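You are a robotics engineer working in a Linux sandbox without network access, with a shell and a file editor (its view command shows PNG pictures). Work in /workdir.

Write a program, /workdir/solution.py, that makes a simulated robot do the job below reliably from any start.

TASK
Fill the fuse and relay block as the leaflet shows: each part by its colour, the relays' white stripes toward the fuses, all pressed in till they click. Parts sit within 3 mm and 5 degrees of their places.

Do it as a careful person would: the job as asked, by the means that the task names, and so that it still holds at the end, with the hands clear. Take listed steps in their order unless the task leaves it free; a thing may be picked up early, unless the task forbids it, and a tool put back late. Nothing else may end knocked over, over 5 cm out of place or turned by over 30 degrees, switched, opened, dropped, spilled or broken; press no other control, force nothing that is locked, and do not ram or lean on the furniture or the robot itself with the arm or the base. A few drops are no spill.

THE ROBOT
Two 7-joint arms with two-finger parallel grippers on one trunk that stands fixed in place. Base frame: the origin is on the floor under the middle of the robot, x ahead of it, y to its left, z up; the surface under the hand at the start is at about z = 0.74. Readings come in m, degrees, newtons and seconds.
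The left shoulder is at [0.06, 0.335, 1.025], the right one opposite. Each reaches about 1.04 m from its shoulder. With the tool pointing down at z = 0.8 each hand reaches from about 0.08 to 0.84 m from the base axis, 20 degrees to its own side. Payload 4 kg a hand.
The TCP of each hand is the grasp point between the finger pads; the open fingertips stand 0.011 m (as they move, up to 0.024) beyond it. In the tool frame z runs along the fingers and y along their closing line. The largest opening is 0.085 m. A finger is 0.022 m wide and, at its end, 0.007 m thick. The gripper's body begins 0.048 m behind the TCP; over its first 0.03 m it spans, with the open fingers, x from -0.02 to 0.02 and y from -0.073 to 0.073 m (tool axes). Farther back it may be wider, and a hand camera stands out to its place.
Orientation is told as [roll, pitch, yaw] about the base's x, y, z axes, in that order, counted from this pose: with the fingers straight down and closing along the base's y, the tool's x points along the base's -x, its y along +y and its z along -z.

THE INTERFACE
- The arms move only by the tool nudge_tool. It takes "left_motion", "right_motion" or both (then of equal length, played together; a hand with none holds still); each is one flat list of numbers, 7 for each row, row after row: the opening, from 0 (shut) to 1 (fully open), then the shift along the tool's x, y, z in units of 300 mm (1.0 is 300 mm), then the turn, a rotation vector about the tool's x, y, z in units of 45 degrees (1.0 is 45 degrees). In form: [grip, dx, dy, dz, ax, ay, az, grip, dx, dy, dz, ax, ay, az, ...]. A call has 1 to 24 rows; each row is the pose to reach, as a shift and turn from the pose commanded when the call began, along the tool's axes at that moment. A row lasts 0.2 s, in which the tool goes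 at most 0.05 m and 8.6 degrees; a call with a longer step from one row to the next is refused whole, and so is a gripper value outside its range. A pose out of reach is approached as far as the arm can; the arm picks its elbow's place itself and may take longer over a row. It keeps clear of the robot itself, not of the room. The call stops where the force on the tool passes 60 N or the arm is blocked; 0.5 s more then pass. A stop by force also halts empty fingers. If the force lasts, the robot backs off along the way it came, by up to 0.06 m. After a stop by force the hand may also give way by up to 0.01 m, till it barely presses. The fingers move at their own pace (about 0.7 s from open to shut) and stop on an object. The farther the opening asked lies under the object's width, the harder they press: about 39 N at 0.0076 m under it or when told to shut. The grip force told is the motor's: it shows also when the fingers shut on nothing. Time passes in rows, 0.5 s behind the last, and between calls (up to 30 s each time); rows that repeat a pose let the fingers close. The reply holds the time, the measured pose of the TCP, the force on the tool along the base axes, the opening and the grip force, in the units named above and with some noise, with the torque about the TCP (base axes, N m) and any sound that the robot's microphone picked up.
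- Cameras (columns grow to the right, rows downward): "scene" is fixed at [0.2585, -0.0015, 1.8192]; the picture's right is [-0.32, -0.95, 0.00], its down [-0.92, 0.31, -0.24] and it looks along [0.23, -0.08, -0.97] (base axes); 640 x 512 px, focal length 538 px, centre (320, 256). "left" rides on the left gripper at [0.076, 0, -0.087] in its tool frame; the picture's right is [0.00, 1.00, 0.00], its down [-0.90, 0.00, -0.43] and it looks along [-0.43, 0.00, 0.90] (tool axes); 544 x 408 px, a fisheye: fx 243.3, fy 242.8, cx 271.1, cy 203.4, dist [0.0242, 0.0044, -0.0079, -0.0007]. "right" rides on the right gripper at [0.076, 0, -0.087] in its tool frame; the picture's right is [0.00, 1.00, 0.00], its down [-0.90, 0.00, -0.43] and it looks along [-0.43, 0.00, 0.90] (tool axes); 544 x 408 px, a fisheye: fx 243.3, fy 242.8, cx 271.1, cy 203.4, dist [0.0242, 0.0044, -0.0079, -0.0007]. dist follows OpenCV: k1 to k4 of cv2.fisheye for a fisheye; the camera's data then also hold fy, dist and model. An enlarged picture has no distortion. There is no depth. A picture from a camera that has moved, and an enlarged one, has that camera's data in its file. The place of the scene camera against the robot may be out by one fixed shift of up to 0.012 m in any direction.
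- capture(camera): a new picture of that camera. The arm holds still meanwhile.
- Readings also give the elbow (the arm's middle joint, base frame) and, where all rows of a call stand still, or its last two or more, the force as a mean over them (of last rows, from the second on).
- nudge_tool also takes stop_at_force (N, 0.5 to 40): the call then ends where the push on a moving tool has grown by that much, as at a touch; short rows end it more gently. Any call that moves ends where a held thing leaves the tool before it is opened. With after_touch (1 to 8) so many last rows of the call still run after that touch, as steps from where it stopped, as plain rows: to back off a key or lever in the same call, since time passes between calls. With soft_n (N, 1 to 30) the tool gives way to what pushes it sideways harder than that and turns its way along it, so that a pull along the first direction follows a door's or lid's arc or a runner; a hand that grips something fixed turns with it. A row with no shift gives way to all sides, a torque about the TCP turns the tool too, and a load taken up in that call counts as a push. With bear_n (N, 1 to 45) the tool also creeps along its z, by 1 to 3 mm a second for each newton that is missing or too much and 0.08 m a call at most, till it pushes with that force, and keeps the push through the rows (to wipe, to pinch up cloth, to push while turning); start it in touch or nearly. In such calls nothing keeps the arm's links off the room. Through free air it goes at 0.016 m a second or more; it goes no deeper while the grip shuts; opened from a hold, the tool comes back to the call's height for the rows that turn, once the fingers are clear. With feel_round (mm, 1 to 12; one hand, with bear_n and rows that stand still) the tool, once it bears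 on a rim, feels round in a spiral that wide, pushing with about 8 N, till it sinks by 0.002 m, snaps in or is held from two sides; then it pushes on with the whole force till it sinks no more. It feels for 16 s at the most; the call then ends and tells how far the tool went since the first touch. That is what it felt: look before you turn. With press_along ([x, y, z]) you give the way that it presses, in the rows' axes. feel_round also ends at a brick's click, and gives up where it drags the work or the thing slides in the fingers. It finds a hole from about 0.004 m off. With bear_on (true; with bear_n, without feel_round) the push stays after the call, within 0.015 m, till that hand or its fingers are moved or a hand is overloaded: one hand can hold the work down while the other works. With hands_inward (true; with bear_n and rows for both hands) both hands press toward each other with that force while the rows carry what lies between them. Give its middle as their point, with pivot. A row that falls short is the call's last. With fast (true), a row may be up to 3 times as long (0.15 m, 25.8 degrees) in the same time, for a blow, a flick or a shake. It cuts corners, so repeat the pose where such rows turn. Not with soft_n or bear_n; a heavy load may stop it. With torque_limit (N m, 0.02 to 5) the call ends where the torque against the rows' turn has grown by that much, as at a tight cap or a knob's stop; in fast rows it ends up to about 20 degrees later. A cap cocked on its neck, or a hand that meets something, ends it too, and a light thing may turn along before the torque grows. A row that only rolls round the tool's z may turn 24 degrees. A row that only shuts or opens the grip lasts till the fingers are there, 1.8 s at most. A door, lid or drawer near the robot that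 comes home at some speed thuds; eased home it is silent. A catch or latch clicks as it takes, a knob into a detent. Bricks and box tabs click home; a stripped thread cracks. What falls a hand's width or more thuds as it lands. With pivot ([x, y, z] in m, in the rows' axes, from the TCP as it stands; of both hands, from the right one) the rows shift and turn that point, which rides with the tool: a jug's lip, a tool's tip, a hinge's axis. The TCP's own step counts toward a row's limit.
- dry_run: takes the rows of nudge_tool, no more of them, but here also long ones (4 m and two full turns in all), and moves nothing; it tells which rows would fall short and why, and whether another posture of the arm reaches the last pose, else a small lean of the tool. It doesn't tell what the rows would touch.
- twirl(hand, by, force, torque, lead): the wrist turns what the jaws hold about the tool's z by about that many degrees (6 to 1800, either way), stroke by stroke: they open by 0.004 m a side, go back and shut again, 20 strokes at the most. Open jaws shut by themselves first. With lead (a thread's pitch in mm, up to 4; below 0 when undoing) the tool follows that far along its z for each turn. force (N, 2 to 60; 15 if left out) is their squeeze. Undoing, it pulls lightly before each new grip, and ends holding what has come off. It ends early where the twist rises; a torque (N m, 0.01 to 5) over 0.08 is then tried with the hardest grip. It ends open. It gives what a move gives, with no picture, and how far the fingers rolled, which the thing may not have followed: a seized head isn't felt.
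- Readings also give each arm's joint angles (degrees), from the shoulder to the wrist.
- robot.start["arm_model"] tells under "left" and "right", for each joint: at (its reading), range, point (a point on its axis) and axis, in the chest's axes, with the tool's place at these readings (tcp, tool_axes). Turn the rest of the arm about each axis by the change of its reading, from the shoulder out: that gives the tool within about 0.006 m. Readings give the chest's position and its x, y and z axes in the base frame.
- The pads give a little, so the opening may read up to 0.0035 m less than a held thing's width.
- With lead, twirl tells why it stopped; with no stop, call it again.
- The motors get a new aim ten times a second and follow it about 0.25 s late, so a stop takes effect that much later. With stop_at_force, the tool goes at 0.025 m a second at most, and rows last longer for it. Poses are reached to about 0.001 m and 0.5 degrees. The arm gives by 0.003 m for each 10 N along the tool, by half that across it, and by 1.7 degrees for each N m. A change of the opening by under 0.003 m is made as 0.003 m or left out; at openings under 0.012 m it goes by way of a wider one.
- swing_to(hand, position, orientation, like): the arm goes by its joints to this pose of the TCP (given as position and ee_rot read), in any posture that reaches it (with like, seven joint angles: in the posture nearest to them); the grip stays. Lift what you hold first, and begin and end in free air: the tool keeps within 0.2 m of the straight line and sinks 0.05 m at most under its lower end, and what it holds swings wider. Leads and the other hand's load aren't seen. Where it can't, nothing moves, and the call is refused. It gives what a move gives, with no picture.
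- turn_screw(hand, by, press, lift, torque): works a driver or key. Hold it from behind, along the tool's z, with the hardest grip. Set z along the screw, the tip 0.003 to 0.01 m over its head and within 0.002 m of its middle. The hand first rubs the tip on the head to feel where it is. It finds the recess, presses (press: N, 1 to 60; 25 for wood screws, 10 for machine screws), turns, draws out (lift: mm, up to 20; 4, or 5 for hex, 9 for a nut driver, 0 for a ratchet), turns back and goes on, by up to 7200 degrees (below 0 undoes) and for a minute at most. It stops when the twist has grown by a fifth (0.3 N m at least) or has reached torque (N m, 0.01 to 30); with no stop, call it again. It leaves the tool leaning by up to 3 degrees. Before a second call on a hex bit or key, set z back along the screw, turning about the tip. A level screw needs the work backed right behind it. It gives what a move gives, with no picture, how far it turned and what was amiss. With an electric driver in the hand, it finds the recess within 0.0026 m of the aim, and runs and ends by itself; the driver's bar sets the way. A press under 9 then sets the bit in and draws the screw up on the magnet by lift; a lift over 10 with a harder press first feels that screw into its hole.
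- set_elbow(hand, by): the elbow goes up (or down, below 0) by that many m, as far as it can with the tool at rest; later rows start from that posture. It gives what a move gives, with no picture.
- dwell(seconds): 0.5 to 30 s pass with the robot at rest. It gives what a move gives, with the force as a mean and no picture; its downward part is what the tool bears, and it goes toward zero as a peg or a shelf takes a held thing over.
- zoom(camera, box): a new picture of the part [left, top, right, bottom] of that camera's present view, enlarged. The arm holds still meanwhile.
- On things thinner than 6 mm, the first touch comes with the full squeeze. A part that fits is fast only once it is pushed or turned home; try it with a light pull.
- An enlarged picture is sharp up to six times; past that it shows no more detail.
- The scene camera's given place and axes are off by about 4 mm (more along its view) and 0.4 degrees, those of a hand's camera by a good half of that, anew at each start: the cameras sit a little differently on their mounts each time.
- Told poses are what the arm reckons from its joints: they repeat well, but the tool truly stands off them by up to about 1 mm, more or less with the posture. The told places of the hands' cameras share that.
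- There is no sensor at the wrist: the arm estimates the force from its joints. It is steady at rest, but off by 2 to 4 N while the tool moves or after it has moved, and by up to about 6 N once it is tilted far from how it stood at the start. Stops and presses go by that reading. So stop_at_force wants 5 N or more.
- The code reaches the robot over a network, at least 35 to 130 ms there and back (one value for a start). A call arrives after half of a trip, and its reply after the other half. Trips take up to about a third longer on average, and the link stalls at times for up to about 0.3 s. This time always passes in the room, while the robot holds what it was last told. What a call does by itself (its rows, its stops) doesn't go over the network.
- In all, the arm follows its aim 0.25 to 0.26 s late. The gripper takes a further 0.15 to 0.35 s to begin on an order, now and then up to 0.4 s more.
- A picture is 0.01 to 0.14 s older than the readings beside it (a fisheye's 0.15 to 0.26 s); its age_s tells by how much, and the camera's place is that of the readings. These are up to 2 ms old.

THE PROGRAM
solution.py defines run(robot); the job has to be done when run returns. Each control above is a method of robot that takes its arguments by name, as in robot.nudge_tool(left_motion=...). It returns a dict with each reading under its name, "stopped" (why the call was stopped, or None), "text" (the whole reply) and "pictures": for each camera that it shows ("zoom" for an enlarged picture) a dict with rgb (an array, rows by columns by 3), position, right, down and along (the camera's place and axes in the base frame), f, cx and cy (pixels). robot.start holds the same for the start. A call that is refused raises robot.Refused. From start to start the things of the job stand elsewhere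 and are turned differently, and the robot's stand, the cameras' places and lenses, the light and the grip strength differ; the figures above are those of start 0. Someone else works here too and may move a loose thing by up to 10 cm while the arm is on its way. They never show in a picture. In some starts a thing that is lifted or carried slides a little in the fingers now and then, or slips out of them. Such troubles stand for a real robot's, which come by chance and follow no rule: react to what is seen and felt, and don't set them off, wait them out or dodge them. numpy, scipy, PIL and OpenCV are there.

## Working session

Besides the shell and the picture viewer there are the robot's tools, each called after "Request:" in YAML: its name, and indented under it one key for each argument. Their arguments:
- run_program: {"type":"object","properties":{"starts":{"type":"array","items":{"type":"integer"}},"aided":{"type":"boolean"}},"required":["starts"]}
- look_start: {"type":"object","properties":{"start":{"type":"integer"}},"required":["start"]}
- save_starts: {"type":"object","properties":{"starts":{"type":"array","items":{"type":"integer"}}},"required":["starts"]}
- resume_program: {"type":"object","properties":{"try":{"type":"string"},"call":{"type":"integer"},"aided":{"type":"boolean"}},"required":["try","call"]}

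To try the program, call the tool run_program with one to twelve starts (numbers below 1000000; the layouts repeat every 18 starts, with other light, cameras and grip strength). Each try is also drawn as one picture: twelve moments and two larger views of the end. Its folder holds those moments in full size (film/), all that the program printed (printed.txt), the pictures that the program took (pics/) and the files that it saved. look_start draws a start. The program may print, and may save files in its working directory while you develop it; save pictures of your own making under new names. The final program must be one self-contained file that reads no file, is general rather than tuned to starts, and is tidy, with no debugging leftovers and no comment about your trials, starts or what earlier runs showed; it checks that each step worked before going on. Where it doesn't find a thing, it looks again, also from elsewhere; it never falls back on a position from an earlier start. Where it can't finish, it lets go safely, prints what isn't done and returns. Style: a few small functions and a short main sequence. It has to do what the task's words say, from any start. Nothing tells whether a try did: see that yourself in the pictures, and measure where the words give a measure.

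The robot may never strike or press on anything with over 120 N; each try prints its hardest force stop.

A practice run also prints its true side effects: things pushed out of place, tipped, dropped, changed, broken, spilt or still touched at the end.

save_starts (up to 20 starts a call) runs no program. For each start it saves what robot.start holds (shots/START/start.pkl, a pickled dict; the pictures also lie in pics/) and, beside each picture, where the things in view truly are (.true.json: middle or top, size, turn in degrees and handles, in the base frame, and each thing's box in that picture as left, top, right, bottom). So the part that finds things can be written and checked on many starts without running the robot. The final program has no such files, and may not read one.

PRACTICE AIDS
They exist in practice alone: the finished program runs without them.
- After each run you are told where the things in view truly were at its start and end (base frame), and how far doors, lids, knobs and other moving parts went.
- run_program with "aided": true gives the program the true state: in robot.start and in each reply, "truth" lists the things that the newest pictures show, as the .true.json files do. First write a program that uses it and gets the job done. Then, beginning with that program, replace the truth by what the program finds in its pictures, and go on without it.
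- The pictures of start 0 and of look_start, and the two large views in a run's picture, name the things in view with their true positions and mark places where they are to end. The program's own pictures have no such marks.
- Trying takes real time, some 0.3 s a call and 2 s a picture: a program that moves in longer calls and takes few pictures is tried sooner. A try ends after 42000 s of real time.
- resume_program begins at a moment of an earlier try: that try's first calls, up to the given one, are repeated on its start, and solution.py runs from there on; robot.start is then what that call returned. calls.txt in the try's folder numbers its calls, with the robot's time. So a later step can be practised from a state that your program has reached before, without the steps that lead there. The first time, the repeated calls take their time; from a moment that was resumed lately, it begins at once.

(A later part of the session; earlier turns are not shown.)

```bash
cd /workdir/dev; cat e_find.py
```

```text
# ---------------------------------------------------------------- finding things

FLAT = (0.01, 0.01, 1e-5, 0.001, 0.001, 5)
LYING = (0.005, 0.005, 0.0003, 1, 1, 10)
LEANING = (0.005, 0.005, 0.003, 10, 10, 10)
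IN_HAND = (0.004, 0.0007, 0.004, 1, 8, 1)
IN_SOCKET = (0.001, 0.001, 0.004, 3, 3, 2)
SLIGHT = (0.0007, 0.0007, 0.0007, 0.05, 0.05, 0.2)
FIXTURES = {'block': (BLOCK_TOP, range(0, 360, 5)), 'tray': (TRAY_TOP, range(0, 90, 5)), 'leaflet': (TABLE, range(-20, 21))}
PLAIN = (-0.07, 0.07), (-0.09, 0.1)
PAINTS = {  # ranges of the three values of View.colours
    'red': [((0.42, 2), (-0.28, 0.1), (-2, 2))],
    'pink': [((0.17, 0.55), (0.06, 0.35), (-2, 2)), ((0.4, 0.7), (0.18, 0.45), (-2, -0.2))],
    'blue': [((-0.7, -0.1), (0.17, 0.8), (-2, 2))],
    'green': [((-1.3, -0.17), (-0.9, -0.1), (-2, 2))],
    'yellow': [((0.0, 0.24), (-2, -0.48), (-0.45, 2))],
    'orange': [((0.28, 0.7), (-1.5, -0.32), (-0.5, 2))],
    'brown': [((0.17, 0.4), (-0.34, -0.07), (-2, 0.05))],
    'tan': [((0.06, 0.2), (-0.4, -0.12), (-0.55, 2))],
    'brass': [((0.04, 0.3), (-0.9, -0.22), (-2, -0.05))],
    'black': [(*PLAIN, (-3, -0.45))],
    'grey': [(*PLAIN, (-0.5, 0.1))],
    'pad': [(*PLAIN, (-0.42, -0.03))],
    'white': [(*PLAIN, (0.03, 2))],
    'table': [(*PLAIN, (-0.5, 2))],
    'plain': [(*PLAIN, (-3, 2))],
}
PAINTS['label'] = PAINTS['steel'] = PAINTS['plain']
PAINTS['wires'] = PAINTS['red'] + PAINTS['yellow'] + PAINTS['brass'] + PAINTS['black']


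def likeness(colours, paint):
    """How well colours pass for a paint, from 0 to 1."""
    low, high = np.moveaxis(np.array(PAINTS[paint], np.float32), -1, 0)
    excess = np.maximum(low - colours[..., None, :], colours[..., None, :] - high) / np.float32([0.015, 0.015, 0.04])
    return expit(-excess.max(-1).min(-1))


def edge_field(image, faint):
    """Edges as vectors of twice their angle, so that either side may be the brighter."""
    dx, dy = (cv2.Sobel(image, cv2.CV_32F, *order, scale=1 / 4).reshape(*image.shape[:2], -1) for order in ((1, 0), (0, 1)))
    xx, yy, xy = (np.einsum('ijk,ijk->ij', a, b) for a, b in ((dx, dx), (dy, dy), (dx, dy)))
    return np.dstack([xx - yy, 2 * xy]) / (xx + yy + faint ** 2)[..., None]


def level_grid(centre, count, pixel):
    steps = (np.arange(count) - (count - 1) / 2) * pixel
    return centre + np.dstack([*np.meshgrid(steps, steps), np.zeros((count, count))])


def laid_flat(points, eye):
    """Where the lines of sight to some points meet the plane z = 0."""
    return eye[:2] + (points[..., :2] - eye[:2]) * eye[2] / np.maximum(eye[2] - points[..., 2:], 0.3 * eye[2])


def stencils(shape, poses, eye, count, pixel):
    """Draws a shape's paints and edges in many poses, as seen from `eye` and laid flat on a grid in the plane z = 0."""
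    canvas = np.zeros((len(poses), 2 * count, 2 * count, 4), np.uint8)
    heights = ((eye - poses[:, :3, 3]) * poses[:, :3, 2]).sum(1)
    outlines = [(16 * (2 * laid_flat(apply(poses, hull), eye) / pixel + count - 0.5)).round().astype(np.int32)
                for hull in shape.hulls]
    depths = [np.maximum(hull[:, 2].min() - heights, heights - hull[:, 2].max()) for hull in shape.hulls]
    inks = [tuple(255 * (paint == other) for other in shape.paints) for _, paint in shape.solids]
    for k, order in enumerate(np.argsort(depths, 0)[::-1].T):
        for solid in order:
            cv2.fillConvexPoly(canvas[k], cv2.convexHull(outlines[solid][k]), inks[solid], shift=4)
    sheet = cv2.resize(canvas.reshape(-1, 2 * count, 4), None, fx=0.5, fy=0.5, interpolation=cv2.INTER_AREA)
    sheet = sheet[..., :len(shape.paints)] / np.float32(255)
    return np.dstack([sheet, edge_field(sheet, 0.5)]).reshape(len(poses), -1)


def evidence(thing, view, grid, pixel, known):
    """What each point of a grid says for each of a thing's paints, and for an edge."""
    paints, colours, counts = SHAPES[thing.kind].paints, view.colours(grid), unexplained(view, grid, known)
    gains = [likeness(colours, thing.colour if paint == 'body' else paint) for paint in paints]
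    gains = [gain - max(0.4, (gain * counts).sum() / (counts.sum() + 1), paint == 'steel') for gain, paint in zip(gains, paints)]
    edges = edge_field(view.tones(grid), 0.1) * max(0.6, 0.0015 / pixel)
    return (np.dstack([*gains, edges]) * counts[..., None]).astype(np.float32)


def votes(thing, poses, views, centre, pixel, span=0, known=()):
    """Scores (mm²) of a thing in many poses, each shifted over the level by up to `span` grid steps."""
    shape, total = SHAPES[thing.kind], np.zeros((len(poses), 2 * span + 1, 2 * span + 1))
    for view in views:
        plane = pose(Rotation.align_vectors(Z if span else unit(view.eye - centre), Z)[0].as_matrix(), centre)
        local, eye = inverse(plane) @ poses, apply(inverse(plane), view.eye)
        count = 2 * int(min(np.abs(laid_flat(apply(local, shape.corners), eye)).max(), 3 * shape.radius) / pixel + 3)
        maps = evidence(thing, view, apply(plane, level_grid(np.zeros(3), count + 2 * span, pixel)), pixel, known)
        windows = np.lib.stride_tricks.sliding_window_view(maps, (count, count, maps.shape[2]))
        for batch in np.array_split(np.arange(len(poses)), min(len(poses), len(poses) * count ** 2 // 300000 + 1)):
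            drawn = stencils(shape, local[batch], eye, count, pixel)
            for k, row in enumerate(windows):
                total[batch, k] += drawn @ row.reshape(len(row), -1).T
    return total.reshape(len(poses), -1) * (1000 * pixel) ** 2 / len(views)


def unexplained(view, points, known):
    """Which points show in a view and neither before nor behind a known thing."""
    free = view.shows(points + 0.006 * unit(view.eye - points))
    behind = view.eye + 1.5 * (points[free] - view.eye)
    free[free] = ~hidden([solid for thing in known for solid in thing.solids(0.001)], behind, view.eye)
    return free


class Thing:
    def __init__(self, kind, colour, T=None):
        self.kind, self.colour, self.pose = kind, colour, T
        self.seated, self.socket, self.held, self.misses = False, None, None, []

    def __str__(self):
        return f'{self.colour} {self.kind}'

    def solids(self, grown=0.0):
        return [placed((planes + [0, 0, 0, grown], paint), self.pose) for planes, paint in BODIES[self.kind]]


def rests(kind, levels, tilts=(0, 90, 180), rolls=90, step=10):
    """The ways in which a part may lie on these levels, about the origin."""
    corners, poses = SHAPES[kind].corners, []
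    full = 360 if kind == 'relay' else 180
    for tilt, level in itertools.product(tilts, levels):
        for roll in range(0, full, rolls) if tilt % 180 else (0,):
            R = turn(Y, tilt) @ turn(Z, roll)
            heights = {level - (corners @ R[2]).min()}
            if tilt == 0 and level > TABLE:
                heights.add(level + BODIES[kind][0][0][4, 3])
            poses += [pose(turn(Z, yaw) @ R, height * Z)
                      for height in heights for yaw in range(0, 360 if tilt % 180 else full, step)]
    return np.array(poses)


def guesses(thing, poses, views, seed, pixel, span, known=(), most=6):
    """The best few unlike poses of a thing near a place, with their scores."""
    poses = pose(place=seed * [1, 1, 0]) @ poses
    scores = votes(thing, poses, views, seed, pixel, span, known)
    shifts = level_grid(np.zeros(3), 2 * span + 1, pixel).reshape(-1, 3)[scores.argmax(1)]
    best = []
    for k in np.argsort(-scores.max(1)):
        T = shifted(poses[k], shifts[k])
        if all(np.trace(T[:3, :3].T @ other[:3, :3]) < 2.8 or abs(T[2, 3] - other[2, 3]) > 0.003 for _, other in best):
            best.append((scores[k].max(), T))
        if len(best) == most:
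            break
    return best


def views_of(views, place, known, most=4):
    """The best clear views of a place, no two from the same spot."""
    def margin(view):
        pixel = view.project(place)
        return min(pixel.min(), (view.size - pixel).min()) / view.scale(place)

    def worth(view):
        return view.scale(place) * min(margin(view), 0.03) ** 2 * view.past(solids).shows(spots).mean() ** 2
    solids, spots, chosen = screens(known, place), level_grid(place, 5, 0.007), []
    spots[..., 2] = level_under(spots, known) + 0.01
    for view in sorted((view for view in views if margin(view) > 0.005 and worth(view)), key=worth, reverse=True):
        if all(np.linalg.norm(view.eye - other.eye) > 0.02 for other in chosen):
            chosen.append(view)
    return chosen[:most]


def mosaic(views, grid, share, known=()):
    """The mean over all views of some share of their colours, on a grid of points."""
    total, count = np.zeros(grid.shape[:2]), np.zeros(grid.shape[:2])
    for view in views:
        free = unexplained(view, grid, known)
        if free.any():
            total[free] += share(view.colours(grid[free][None])[0])
            count += free
    return total / np.maximum(count, 1)


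def bench(height, pixel):
    x, y = np.meshgrid(np.arange(0.25, 1.0, pixel), np.arange(-0.64, 0.64, pixel))
    return np.dstack([x, y, np.full(x.shape, height)])


def peaks(share, grid, radius, most):
    """The places where a share stands out most over a patch of about that radius."""
    pixels = radius / (grid[0, 1, 0] - grid[0, 0, 0])
    strength = cv2.GaussianBlur(share, (0, 0), pixels) - cv2.GaussianBlur(share, (0, 0), 2.5 * pixels)
    tops = np.flatnonzero((strength == cv2.dilate(strength, np.ones((2 * int(2 * pixels) + 1,) * 2))) & (strength > 0.01))
    return grid.reshape(-1, 3)[tops[np.argsort(-strength.flat[tops])[:most]]]


def find_table(views):
    """The planes that bound the table's top."""
    grid = bench(TABLE, 0.008)
    plain = mosaic(views, grid, lambda colours: likeness(colours, 'table')) > 0.5
    labels = cv2.connectedComponents(cv2.erode(plain.astype(np.uint8), np.ones((3, 3))))[1]
    sides = ConvexHull(grid[labels == np.bincount(labels[labels > 0]).argmax()][:, :2]).equations
    return np.column_stack([sides[:, :2], np.zeros(len(sides)), -sides[:, 2]])


def find_fixture(thing, views, table, known):
    """Finds the block, a tray or the leaflet; tells whether it did."""
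    height, yaws = FIXTURES[thing.kind]
    if thing.kind == 'leaflet':
        seeds = apply(known[0].pose, np.array([[0.19, y, height - BLOCK_TOP] for y in (-0.025, 0.08, -0.13)]))
    else:
        grid = bench(height, 0.008)
        share = mosaic(views, grid, lambda colours: likeness(colours, thing.colour), known)
        seeds = peaks(share * (outside(table, grid) < 0), grid, 0.056, 3)
    for seed in seeds:
        near = [view for view in views if view.shows(level_grid(seed, 7, 0.04)).sum() > 5]
        poses, finer = np.array([pose(turn(Z, yaw), height * Z) for yaw in yaws]), []
        for _, T in guesses(thing, poses, near, seed, 0.005, 20, known, most=2) if near else ():
            poses = np.array([pose(turn(Z, yaw) @ T[:3, :3], height * Z) for yaw in np.arange(-4, 4.1, 0.5)])
            finer += guesses(thing, poses, near, T[:3, 3], 0.002, 8, known, most=1)
        if finer:
            T = max(finer, key=lambda guess: guess[0])[1]
            T = fit(SHAPES[thing.kind], T, near, [0.003, 0.002, 0.002, 0.001, 0.001], FLAT)
            if agreement(SHAPES[thing.kind], T, near, 0.0015) > 0.45:
                thing.pose = T
                return True
    return False


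def level_under(points, known):
    """The height of the table, tray or block under each point."""
    levels = np.full(points.shape[:-1], TABLE)
    for thing in known:
        if thing.kind in ('tray', 'block'):
            levels[outside(thing.solids()[0][0][:4], points) < 0] = thing.pose[2, 3]
    return levels


def masks_at(place, known):
    """The known things that no part near a place can stand on."""
    on_block = level_under(place[None], known)[0] > TRAY_TOP + 0.01 and place[2] > BLOCK_TOP
    return [thing for thing in known if thing.kind != 'tray' and not (on_block and thing.kind == 'block')]


def screens(known, place):
    """The solids of the known things that are near enough to a place to hide it."""
    return [solid for thing in known for solid in thing.solids(-0.0005) if outside(solid[0], place) < 0.06]


def lookalikes(kind, T):
    """Poses in which a part's body fills the same place."""
    turns = {'relay': [turn(Z, roll) for roll in (90, 180, 270)], 'cartridge': [turn(X, 180)]}
    return np.array([T] + [T @ pose(R) for R in turns.get(kind, ())])


def label_shown(T, views):
    """Above zero where a cartridge shows its label at the top and none at the foot; below zero for the reverse."""
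    total = 0
    for view, end in itertools.product(views, (1, -1)):
        spots = apply(T, level_grid(end * 0.0147 * Z, 5, 0.001) * [1, 2, 1])
        facing = end * T[:3, 2] @ unit(view.eye - spots[2, 2])
        if facing > 0.1:
            tint = np.linalg.norm(view.colours(spots)[..., :2], axis=2)
            total += end * facing * np.mean(view.shows(spots) * np.clip((0.17 - tint) / 0.08, -1, 1))
    return total / len(views)


def sharpen(part, starts, views, known, slack, axes=np.eye(3), doubt=0):
    """Fits a part from some starting poses; gives its score, agreement and pose.

    A lookalike is taken only if it scores better by `doubt`."""
    shape, place = SHAPES[part.kind], starts[0][:3, 3]
    views, masks = [view.past(screens(known, place)) for view in views], masks_at(place, known)
    poses = np.array([fit(shape, T, views, [0.002, 0.0012, 0.0008], slack, axes) for T in starts])
    scores = votes(part, np.concatenate([lookalikes(part.kind, T) for T in poses]), views, place, 0.0007, known=masks)
    best = poses[scores.reshape(len(poses), -1).max(1).argmax()]
    poses = np.array([fit(shape, T, views, [0.0008, 0.0005, 0.0004, 0.0003], slack, axes) for T in lookalikes(part.kind, best)])
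    scores = votes(part, poses, views, best[:3, 3], 0.0005, known=masks)[:, 0]
    labels = [100 * label_shown(T, views) if part.kind == 'cartridge' else 0 for T in poses]
    best = np.argmax(scores + labels - doubt * (np.arange(len(poses)) > 0))
    return scores[best], agreement(shape, poses[best], views, 0.0008), poses[best]


def locate(part, views, seed, known):
    """A part's score, agreement and pose near a place: lying, standing or, failing that, leaning or sunk in a socket."""
    span = 0.022 if part.kind == 'relay' else 0.016
    levels = np.unique(level_under(level_grid(seed, 3, span), known))
    on_block, found = levels[-1] > TRAY_TOP + 0.01, [(0, 0, None)]
    tries = [(rests(part.kind, levels), LYING, 1),
             (rests(part.kind, levels, (30, 55, 80, 100, 125, 150), 30, 20), LEANING, 0.92)]
    if on_block:
        tries.insert(0, (rests(part.kind, [BLOCK_TOP - 0.007], (0, 180)), IN_SOCKET, 1))
    for poses, slack, credit in tries:
        starts = guesses(part, poses, views, seed, 0.002, int(span / 0.002), masks_at(seed, known))
        if starts[0][0] > 80:
            score, edges, T = sharpen(part, [T for _, T in starts], views, known, slack)
            found.append((credit * score, edges, T))
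        if slack is LYING and not 0.2 < max(edges for _, edges, _ in found) < 0.75:
            break
    return max(found, key=lambda guess: guess[0])


def merit(guess):
    """How good a guess is: nothing, unless both the colours and the outline fit."""
    score, edges, _ = guess
    return score * edges if score > 130 and edges > 0.45 else 0


def rivals(part):
    """The sorts of parts that may be taken for this one, with its own."""
    colours = ('black', 'grey') if part.colour in ('black', 'grey') else (part.colour,)
    return sorted({(kind, colour) for kind in PLAN for colour in PLAN[kind] if colour in colours})


def seeds_of(colour, views, table, known, most):
    """Places that show a part's colour or, for one with none, anything that is neither table nor tray."""
    def shares(paints, grid, masks):
        return mosaic(views, grid, lambda colours: sum(likeness(colours, paint) for paint in paints), masks)
    paints = {'white': ['white', 'red', 'yellow'], 'black': ['brass'], 'grey': ['brass']}.get(colour, [colour])
    grid, others = bench(TABLE + 0.014, 0.003), [thing for thing in known if thing.kind != 'tray']
    if colour in ('black', 'grey'):
        share = np.where(level_under(grid, known) > TABLE, shares(['plain'], grid, others),
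                         mosaic(views, grid, lambda colours: 1 - likeness(colours, 'table'), known))
    else:
        share = shares(paints, grid, others)
    seeds = peaks(share * (outside(table, grid) < -0.01), grid, 0.009, most + 4 * (colour in ('black', 'grey')))
    grid = bench(BLOCK_TOP + 0.01, 0.003)
    share = shares(paints, grid, [thing for thing in others if thing.kind != 'block'])
    return [*seeds, *peaks(share * (level_under(grid, known) > TRAY_TOP + 0.01), grid, 0.009, 2)]


def find_parts(parts, views, table, known):
    """Gives a pose to each of these parts that shows in the views."""
    for colours in ('brown', 'blue', 'green', 'pink', 'orange', 'yellow', 'red', 'white', 'black grey'):
        group, sightings = [part for part in parts if part.colour in colours.split()], []
        for seed in seeds_of(group[0].colour, views, table, known, len(group) + 2) if group else ():
            near = views_of(views, seed, known)
            found = {sort: locate(Thing(*sort), near, seed, known) for sort in {(part.kind, part.colour) for part in group} if near}
            if any(merit(guess) for guess in found.values()):
                sightings.append((max(found.values(), key=merit), [found[part.kind, part.colour] for part in group]))
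        taken, distinct = [thing.pose[:3, 3] for thing in known if thing.kind in PLAN], []
        for (_, _, T), row in sorted(sightings, key=lambda sighting: -merit(sighting[0])):
            if all(np.linalg.norm(T[:3, 3] - other) > 0.014 for other in taken):
                taken.append(T[:3, 3])
                distinct.append(row)
        merits = np.reshape([[merit(guess) for guess in row] for row in distinct], (len(distinct), len(group)))
        for row, column in zip(*linear_sum_assignment(merits, maximize=True)):
            if merits[row, column]:
                group[column].pose = distinct[row][column][2]
                known = known + [group[column]]


def calibrate(arm, views, block):
    """Finds how the camera truly sits on the hand, from the block seen with the hand turned several ways.

    Gives the block's pose as that camera has it."""
    shape, marks = SHAPES['block'], []
    for view in views:
        if view.shows(apply(block.pose, shape.points)).mean() > 0.25:
            T = guesses(block, pose(block.pose[:3, :3], BLOCK_TOP * Z)[None], [view], block.pose[:3, 3], 0.0015, 7)[0][1]
            T = fit(shape, T, [view], [0.0015, 0.001, 0.001, 0.0006, 0.0004, 0.0004], (0.005,) * 3 + (1,) * 3)
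            points = shape.points[view.shows(apply(T, shape.points))][::5]
            if agreement(shape, T, [view]) > 0.5:
                marks.append((view, points, view.project(apply(T, points)), view.scale(apply(T, points))[:, None]))

    def block_at(x):
        return block.pose @ motion(np.array([*x[6:8], 0, 0, 0, x[8]]))

    def misses(x):
        T, errors = block_at(x), [x / spread / 3]
        for view, points, pixels, scale in marks:
            view.adjust(motion(x))
            errors.append(1000 * ((view.project(apply(T, points)) - pixels) / scale).ravel())
        return np.concatenate(errors)
    spread = np.array([0.003] * 3 + [0.3] * 3 + [0.01, 0.01, 1])
    x = least_squares(misses, np.zeros(9), x_scale=spread, loss='soft_l1', f_scale=0.3).x
    arm.mount, arm.white = motion(x), np.median([view.white for view in views], 0)
    for view in views:
        view.adjust(arm.mount, arm.white)
    log('calibrated', len(marks), x[:3] * 1000, x[3:6], block_at(x)[:3, 3] * 1000, np.degrees(block_at(x)[1, 0]).round(2))
    return block_at(x)
```

```bash
cd /workdir/dev; cat f_plan.py
```

```text
# ---------------------------------------------------------------- planning grasps

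SPREAD = 0.002
LEEWAY = 0.0025
REGRASP = 6.0
SEAT_HEIGHTS = {'relay': 0.0135, 'blade': 0.011, 'cartridge': 0.0035, 'plug': 0.013}
PIN_GRIPS = {'relay': 0.011, 'blade': 0.012, 'cartridge': 0.0}
STABLE = {'relay': [(0, 0), (90, 0), (90, 90), (90, 180), (90, 270)], 'blade': [(90, 90), (90, 270)],
          'cartridge': [(0, 0), (90, 0), (90, 90), (90, 180), (90, 270)], 'plug': [(90, 90), (90, 270)]}
TRUNK = box((-200, 170), 450, (0, 1100))


class Grasps:
    """Ways to hold a part: the tool's poses in the part's frame, the widths held and a cost for a poor hold."""

    def __init__(self, poses, widths, flaws):
        self.poses, self.widths, self.flaws = np.array(poses), np.array(widths), np.array(flaws)
        turns = self.poses[:, :3, :3].reshape(-1, 9).round(4) + 0
        _, self.samples, self.sample_of = np.unique(turns, axis=0, return_index=True, return_inverse=True)


def overlap(kind, grasp, width):
    """The area (mm²) on which a pad meets a part's body, and how far (mm) its middle lies off the body's."""
    half = BODIES[kind][0][0][1::2, 3].copy()
    closing = np.abs(grasp[:3, 1]).argmax()
    steps = [np.linspace(-0.95, 0.95, 20) * h if k != closing else [0] for k, h in enumerate(half)]
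    face = np.stack(np.meshgrid(*steps), -1).reshape(-1, 3)
    x, _, z = apply(inverse(grasp), face).T
    held = face[(np.abs(x) < 0.011) & (z < tip_reach(width)) & (z > tip_reach(width) - 0.0375)]
    return len(held) * 1e4 * half.prod() / half[closing], 1000 * np.linalg.norm(held.sum(0) * [1, 1, 0.3]) / max(len(held), 1)


@functools.cache
def grasps_of(kind):
    half, found = BODIES[kind][0][0][1::2, 3], []
    for closing, angle in itertools.product(range(3 if kind in PIN_GRIPS else 2), np.arange(0, 360, 7.5)):
        pins = PIN_GRIPS[kind] if closing == 2 else 0
        width, y = 2 * half[closing] + pins, np.eye(3)[closing]
        z = turn(y, angle) @ np.roll(y, 1)
        x, sides = np.cross(y, z), np.delete(np.eye(3), closing, 0)
        tips = [np.append(np.sign(z @ side + 1e-6) * (half @ side - 0.011 * abs(x @ side) - depths), 0)
                for side in sides for depths in [np.array([-7, -3, 1.2, 3.5, 6.5, 9.5, 13, 17]) / 1000]]
        for tip in itertools.product(*tips):
            grasp = pose(np.column_stack([x, y, z]), tip @ sides - tip_reach(width) * z - pins / 2 * y)
            area, off = overlap(kind, grasp, width)
            if area > 30 and apply(inverse(grasp), SHAPES[kind].corners)[:, 2].min() > -0.033:
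                flaw = 100 / area + off / 8 + 400 * pins
                found += [(grasp, width, flaw), (grasp @ pose(turn(Z, 180)), width, flaw)]
    return Grasps(*zip(*found))


def grasp_costs(grasps, places, arm, obstacles, rough=False, margin=PLANNED):
    """The cost of each grasp with the part in each place; infinite where the hand collides or cannot reach.

    With `rough`, one grasp stands for all that are turned alike when the obstacles are checked."""
    samples = places[:, None] @ grasps.poses[grasps.samples]
    slope, skew = -samples[..., 2, 2], np.abs(samples[..., 2, 1])
    usable = (slope > 0.33) & (skew < 0.75) & (samples[..., 1, 3] * arm.side > -0.3)
    strain = np.full(usable.shape, np.inf, np.float32)
    strain[usable] = arm.chain.strain(samples[usable], 0.12, margin) + (1 - slope + skew)[usable]
    if rough:
        usable = np.isfinite(strain)
        strain[usable] += np.where(clearance(hand_solids(0.04), samples[usable], obstacles) > 0.005, 0, np.inf)
    costs = strain[:, grasps.sample_of]
    heights, height_of = np.unique(places[:, 2].round(5) + 0, axis=0, return_inverse=True)
    for width in np.unique(grasps.widths):
        hand, same = hand_solids(width, SPREAD), np.flatnonzero(grasps.widths == width)
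        corners = np.column_stack([Shape(hand, 1).corners, np.ones(8 * len(hand))])
        gaps = np.float32([(height @ grasps.poses[same] @ corners.T).min(1) - TABLE for height in heights])[height_of]
        if not rough:
            k, j = np.nonzero(np.isfinite(costs[:, same]) & (gaps > 0))
            gaps[k, j] = np.minimum(gaps[k, j], clearance(hand, places[k] @ grasps.poses[same[j]], obstacles))
        costs[:, same] += np.where(gaps > 0.0004, 0.0006 / gaps.clip(0.0004, 0.006), np.inf)
    return costs


def seats_of(kind, number, block_pose):
    place = (*np.divide(SOCKETS[kind][number], 1000), SEAT_HEIGHTS[kind])
    return np.array([block_pose @ pose(turn(Z, yaw), place) for yaw in ((0,) if kind == 'relay' else (0, 180))])


def staging_places(kind, things, table):
    """Poses in which a part can be set down on free spots of the table, to be taken anew."""
    solids, places = [solid for thing in things for solid in thing.solids()], []
    for y in (-0.3, -0.15, 0, 0.15, 0.3):
        spots = np.array([(x, y + dy, TABLE + 0.002) for x in np.arange(0.35, 0.56, 0.02) for dy in (-0.05, -0.025, 0, 0.025, 0.05)])
        room = np.min([outside(planes, spots) for planes in [planes for planes, _ in solids]], 0)
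        room = np.minimum(room, -outside(table, spots) - 0.01)
        best = (room.clip(0, 0.07) - 0.1 * np.abs(spots[:, 0] - 0.42) - 0.05 * np.abs(spots[:, 1] - y)).argmax()
        for (tilt, roll), yaw in itertools.product(STABLE[kind] if room[best] > 0.036 else (), range(0, 360, 30)):
            R = turn(Z, yaw) @ turn(Y, tilt) @ turn(Z, roll)
            places.append(pose(R, (*spots[best, :2], TABLE - (SHAPES[kind].corners @ R[2]).min())))
    return np.array(places).reshape(-1, 4, 4)


def solids_of(things):
    return [TRUNK] + [solid for thing in things for solid in thing.solids()]


def fingertips(top, yaws, tilts, width=0):
    """Poses of the tool in which the lowest edge or the ends of the fingers touch a point."""
    tools = [upright(yaw, top, tilt) for yaw in yaws for tilt in tilts]
    return np.array([shifted(G, 0.011 * np.sign(G[2, 0].round(3)) * G[:3, 0] - tip_reach(width) * G[:3, 2]) for G in tools])


def single(grasp, width):
    return Grasps([grasp], [width], [0])


def suits(arm, grasp, width, place, obstacles):
    """Whether an arm can hold a part so in a place."""
    return np.isfinite(grasp_costs(single(grasp, width), place[None], arm, obstacles, margin=NEEDED + 0.5)[0, 0])


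class Planner:
    """Works out how a part gets to its seat: at once, or set down and taken anew once or twice on the way."""

    def __init__(self, part, seats, arms, things, table):
        self.part, self.seats, self.arms, self.things, self.table = part, seats, arms, things, table
        self.grasps, self.obstacles = grasps_of(part.kind), solids_of(things)
        self.places, self.rests = seats, np.zeros(len(seats))
        self.puts = list(self.costs(seats) + self.grasps.flaws + 2 * (1 + (seats[0] @ self.grasps.poses)[:, 2, 2]))

    def costs(self, places, rough=False):
        return np.stack([grasp_costs(self.grasps, places, arm, self.obstacles, rough) for arm in self.arms], 1)

    def onward(self):
        """For each arm and grasp, the cost of the best way on to the seat."""
        return functools.reduce(np.minimum, (put + rest for put, rest in zip(self.puts, self.rests)))

    def add_stops(self):
        if len(self.places) == len(self.seats):
            stops = staging_places(self.part.kind, self.things, self.table)
            for first in range(0, len(stops), 30):
                self.puts += list(self.costs(stops[first:first + 30], rough=True).astype(np.float16))
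            self.places = np.concatenate([self.seats, stops])
            for _ in range(2):
                onward = self.onward() + self.grasps.flaws + REGRASP
                self.rests = np.append(self.rests[:len(self.seats)], [(put + onward).min() for put in self.puts[len(self.seats):]])

    def first_step(self):
        """The arm, grasp and width to take the part with and the place to carry it to, or None."""
        take = self.costs(self.part.pose[None])[0] + self.grasps.flaws
        for missed in self.part.misses:
            take += 5 * (np.einsum('nij,ij->n', self.part.pose[:3, :3] @ self.grasps.poses[:, :3, :3], missed) > 2.75)
        if np.isfinite(take).any() and (take + self.onward()).min() > REGRASP + 4:
            self.add_stops()
        total = take + self.onward()
        arm, grasp = np.unravel_index(total.argmin(), total.shape)
        place = self.places[np.argmin([put[arm, grasp] for put in self.puts] + self.rests)]
        if np.isfinite(total.min()):
            return self.arms[arm], self.grasps.poses[grasp], self.grasps.widths[grasp], place

    def place_for(self, arm, grasp, width):
        """Where to carry the part to as it is held now, or None."""
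        for _ in range(2):
            total = self.rests + grasp_costs(single(grasp, width), pose(place=LEEWAY * Z) @ self.places, arm, self.obstacles)[:, 0]
            if np.isfinite(total.min()):
                return self.places[total.argmin()]
            self.add_stops()

    def drag(self):
        """The arm, its pose and the shift to drag a part by its top to where it can be taken, or None."""
        T, body = self.part.pose, BODIES[self.part.kind]
        top = T[:3, 3] + Z * (body[0][0][1::2, 3] @ np.abs(T[2, :3]))
        tools = fingertips(top, range(0, 360, 15), (0, 15, 30, -15, -30))
        touches, best = Grasps(inverse(T) @ tools, np.zeros(len(tools)), np.zeros(len(tools))), (np.inf, None)
        tight = min(clearance(body, T[None], self.obstacles)[0], 0) - 0.0007
        for length, heading in itertools.product((0.015, 0.03, 0.05, 0.08), range(0, 360, 20)):
            shift = length * turn(Z, heading) @ X
            path = line(T, shifted(T, shift), 6)
            levels = level_under(path[:, :3, 3], self.things)
            if (clearance(body, path, self.obstacles).min() > tight and np.ptp(levels) == 0
                    and outside(self.table, path[-1, :3, 3]) < -0.04):
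                holds = np.array([grasp_costs(touches, path, arm, self.obstacles).max(0) for arm in self.arms])
                cost = holds.min() + (self.costs(path[-1:]) + self.grasps.flaws).min() + 30 * length
                arm, touch = np.unravel_index(holds.argmin(), holds.shape)
                if cost < best[0]:
                    best = cost, (self.arms[arm], tools[touch], shift)
        return best[1]
```

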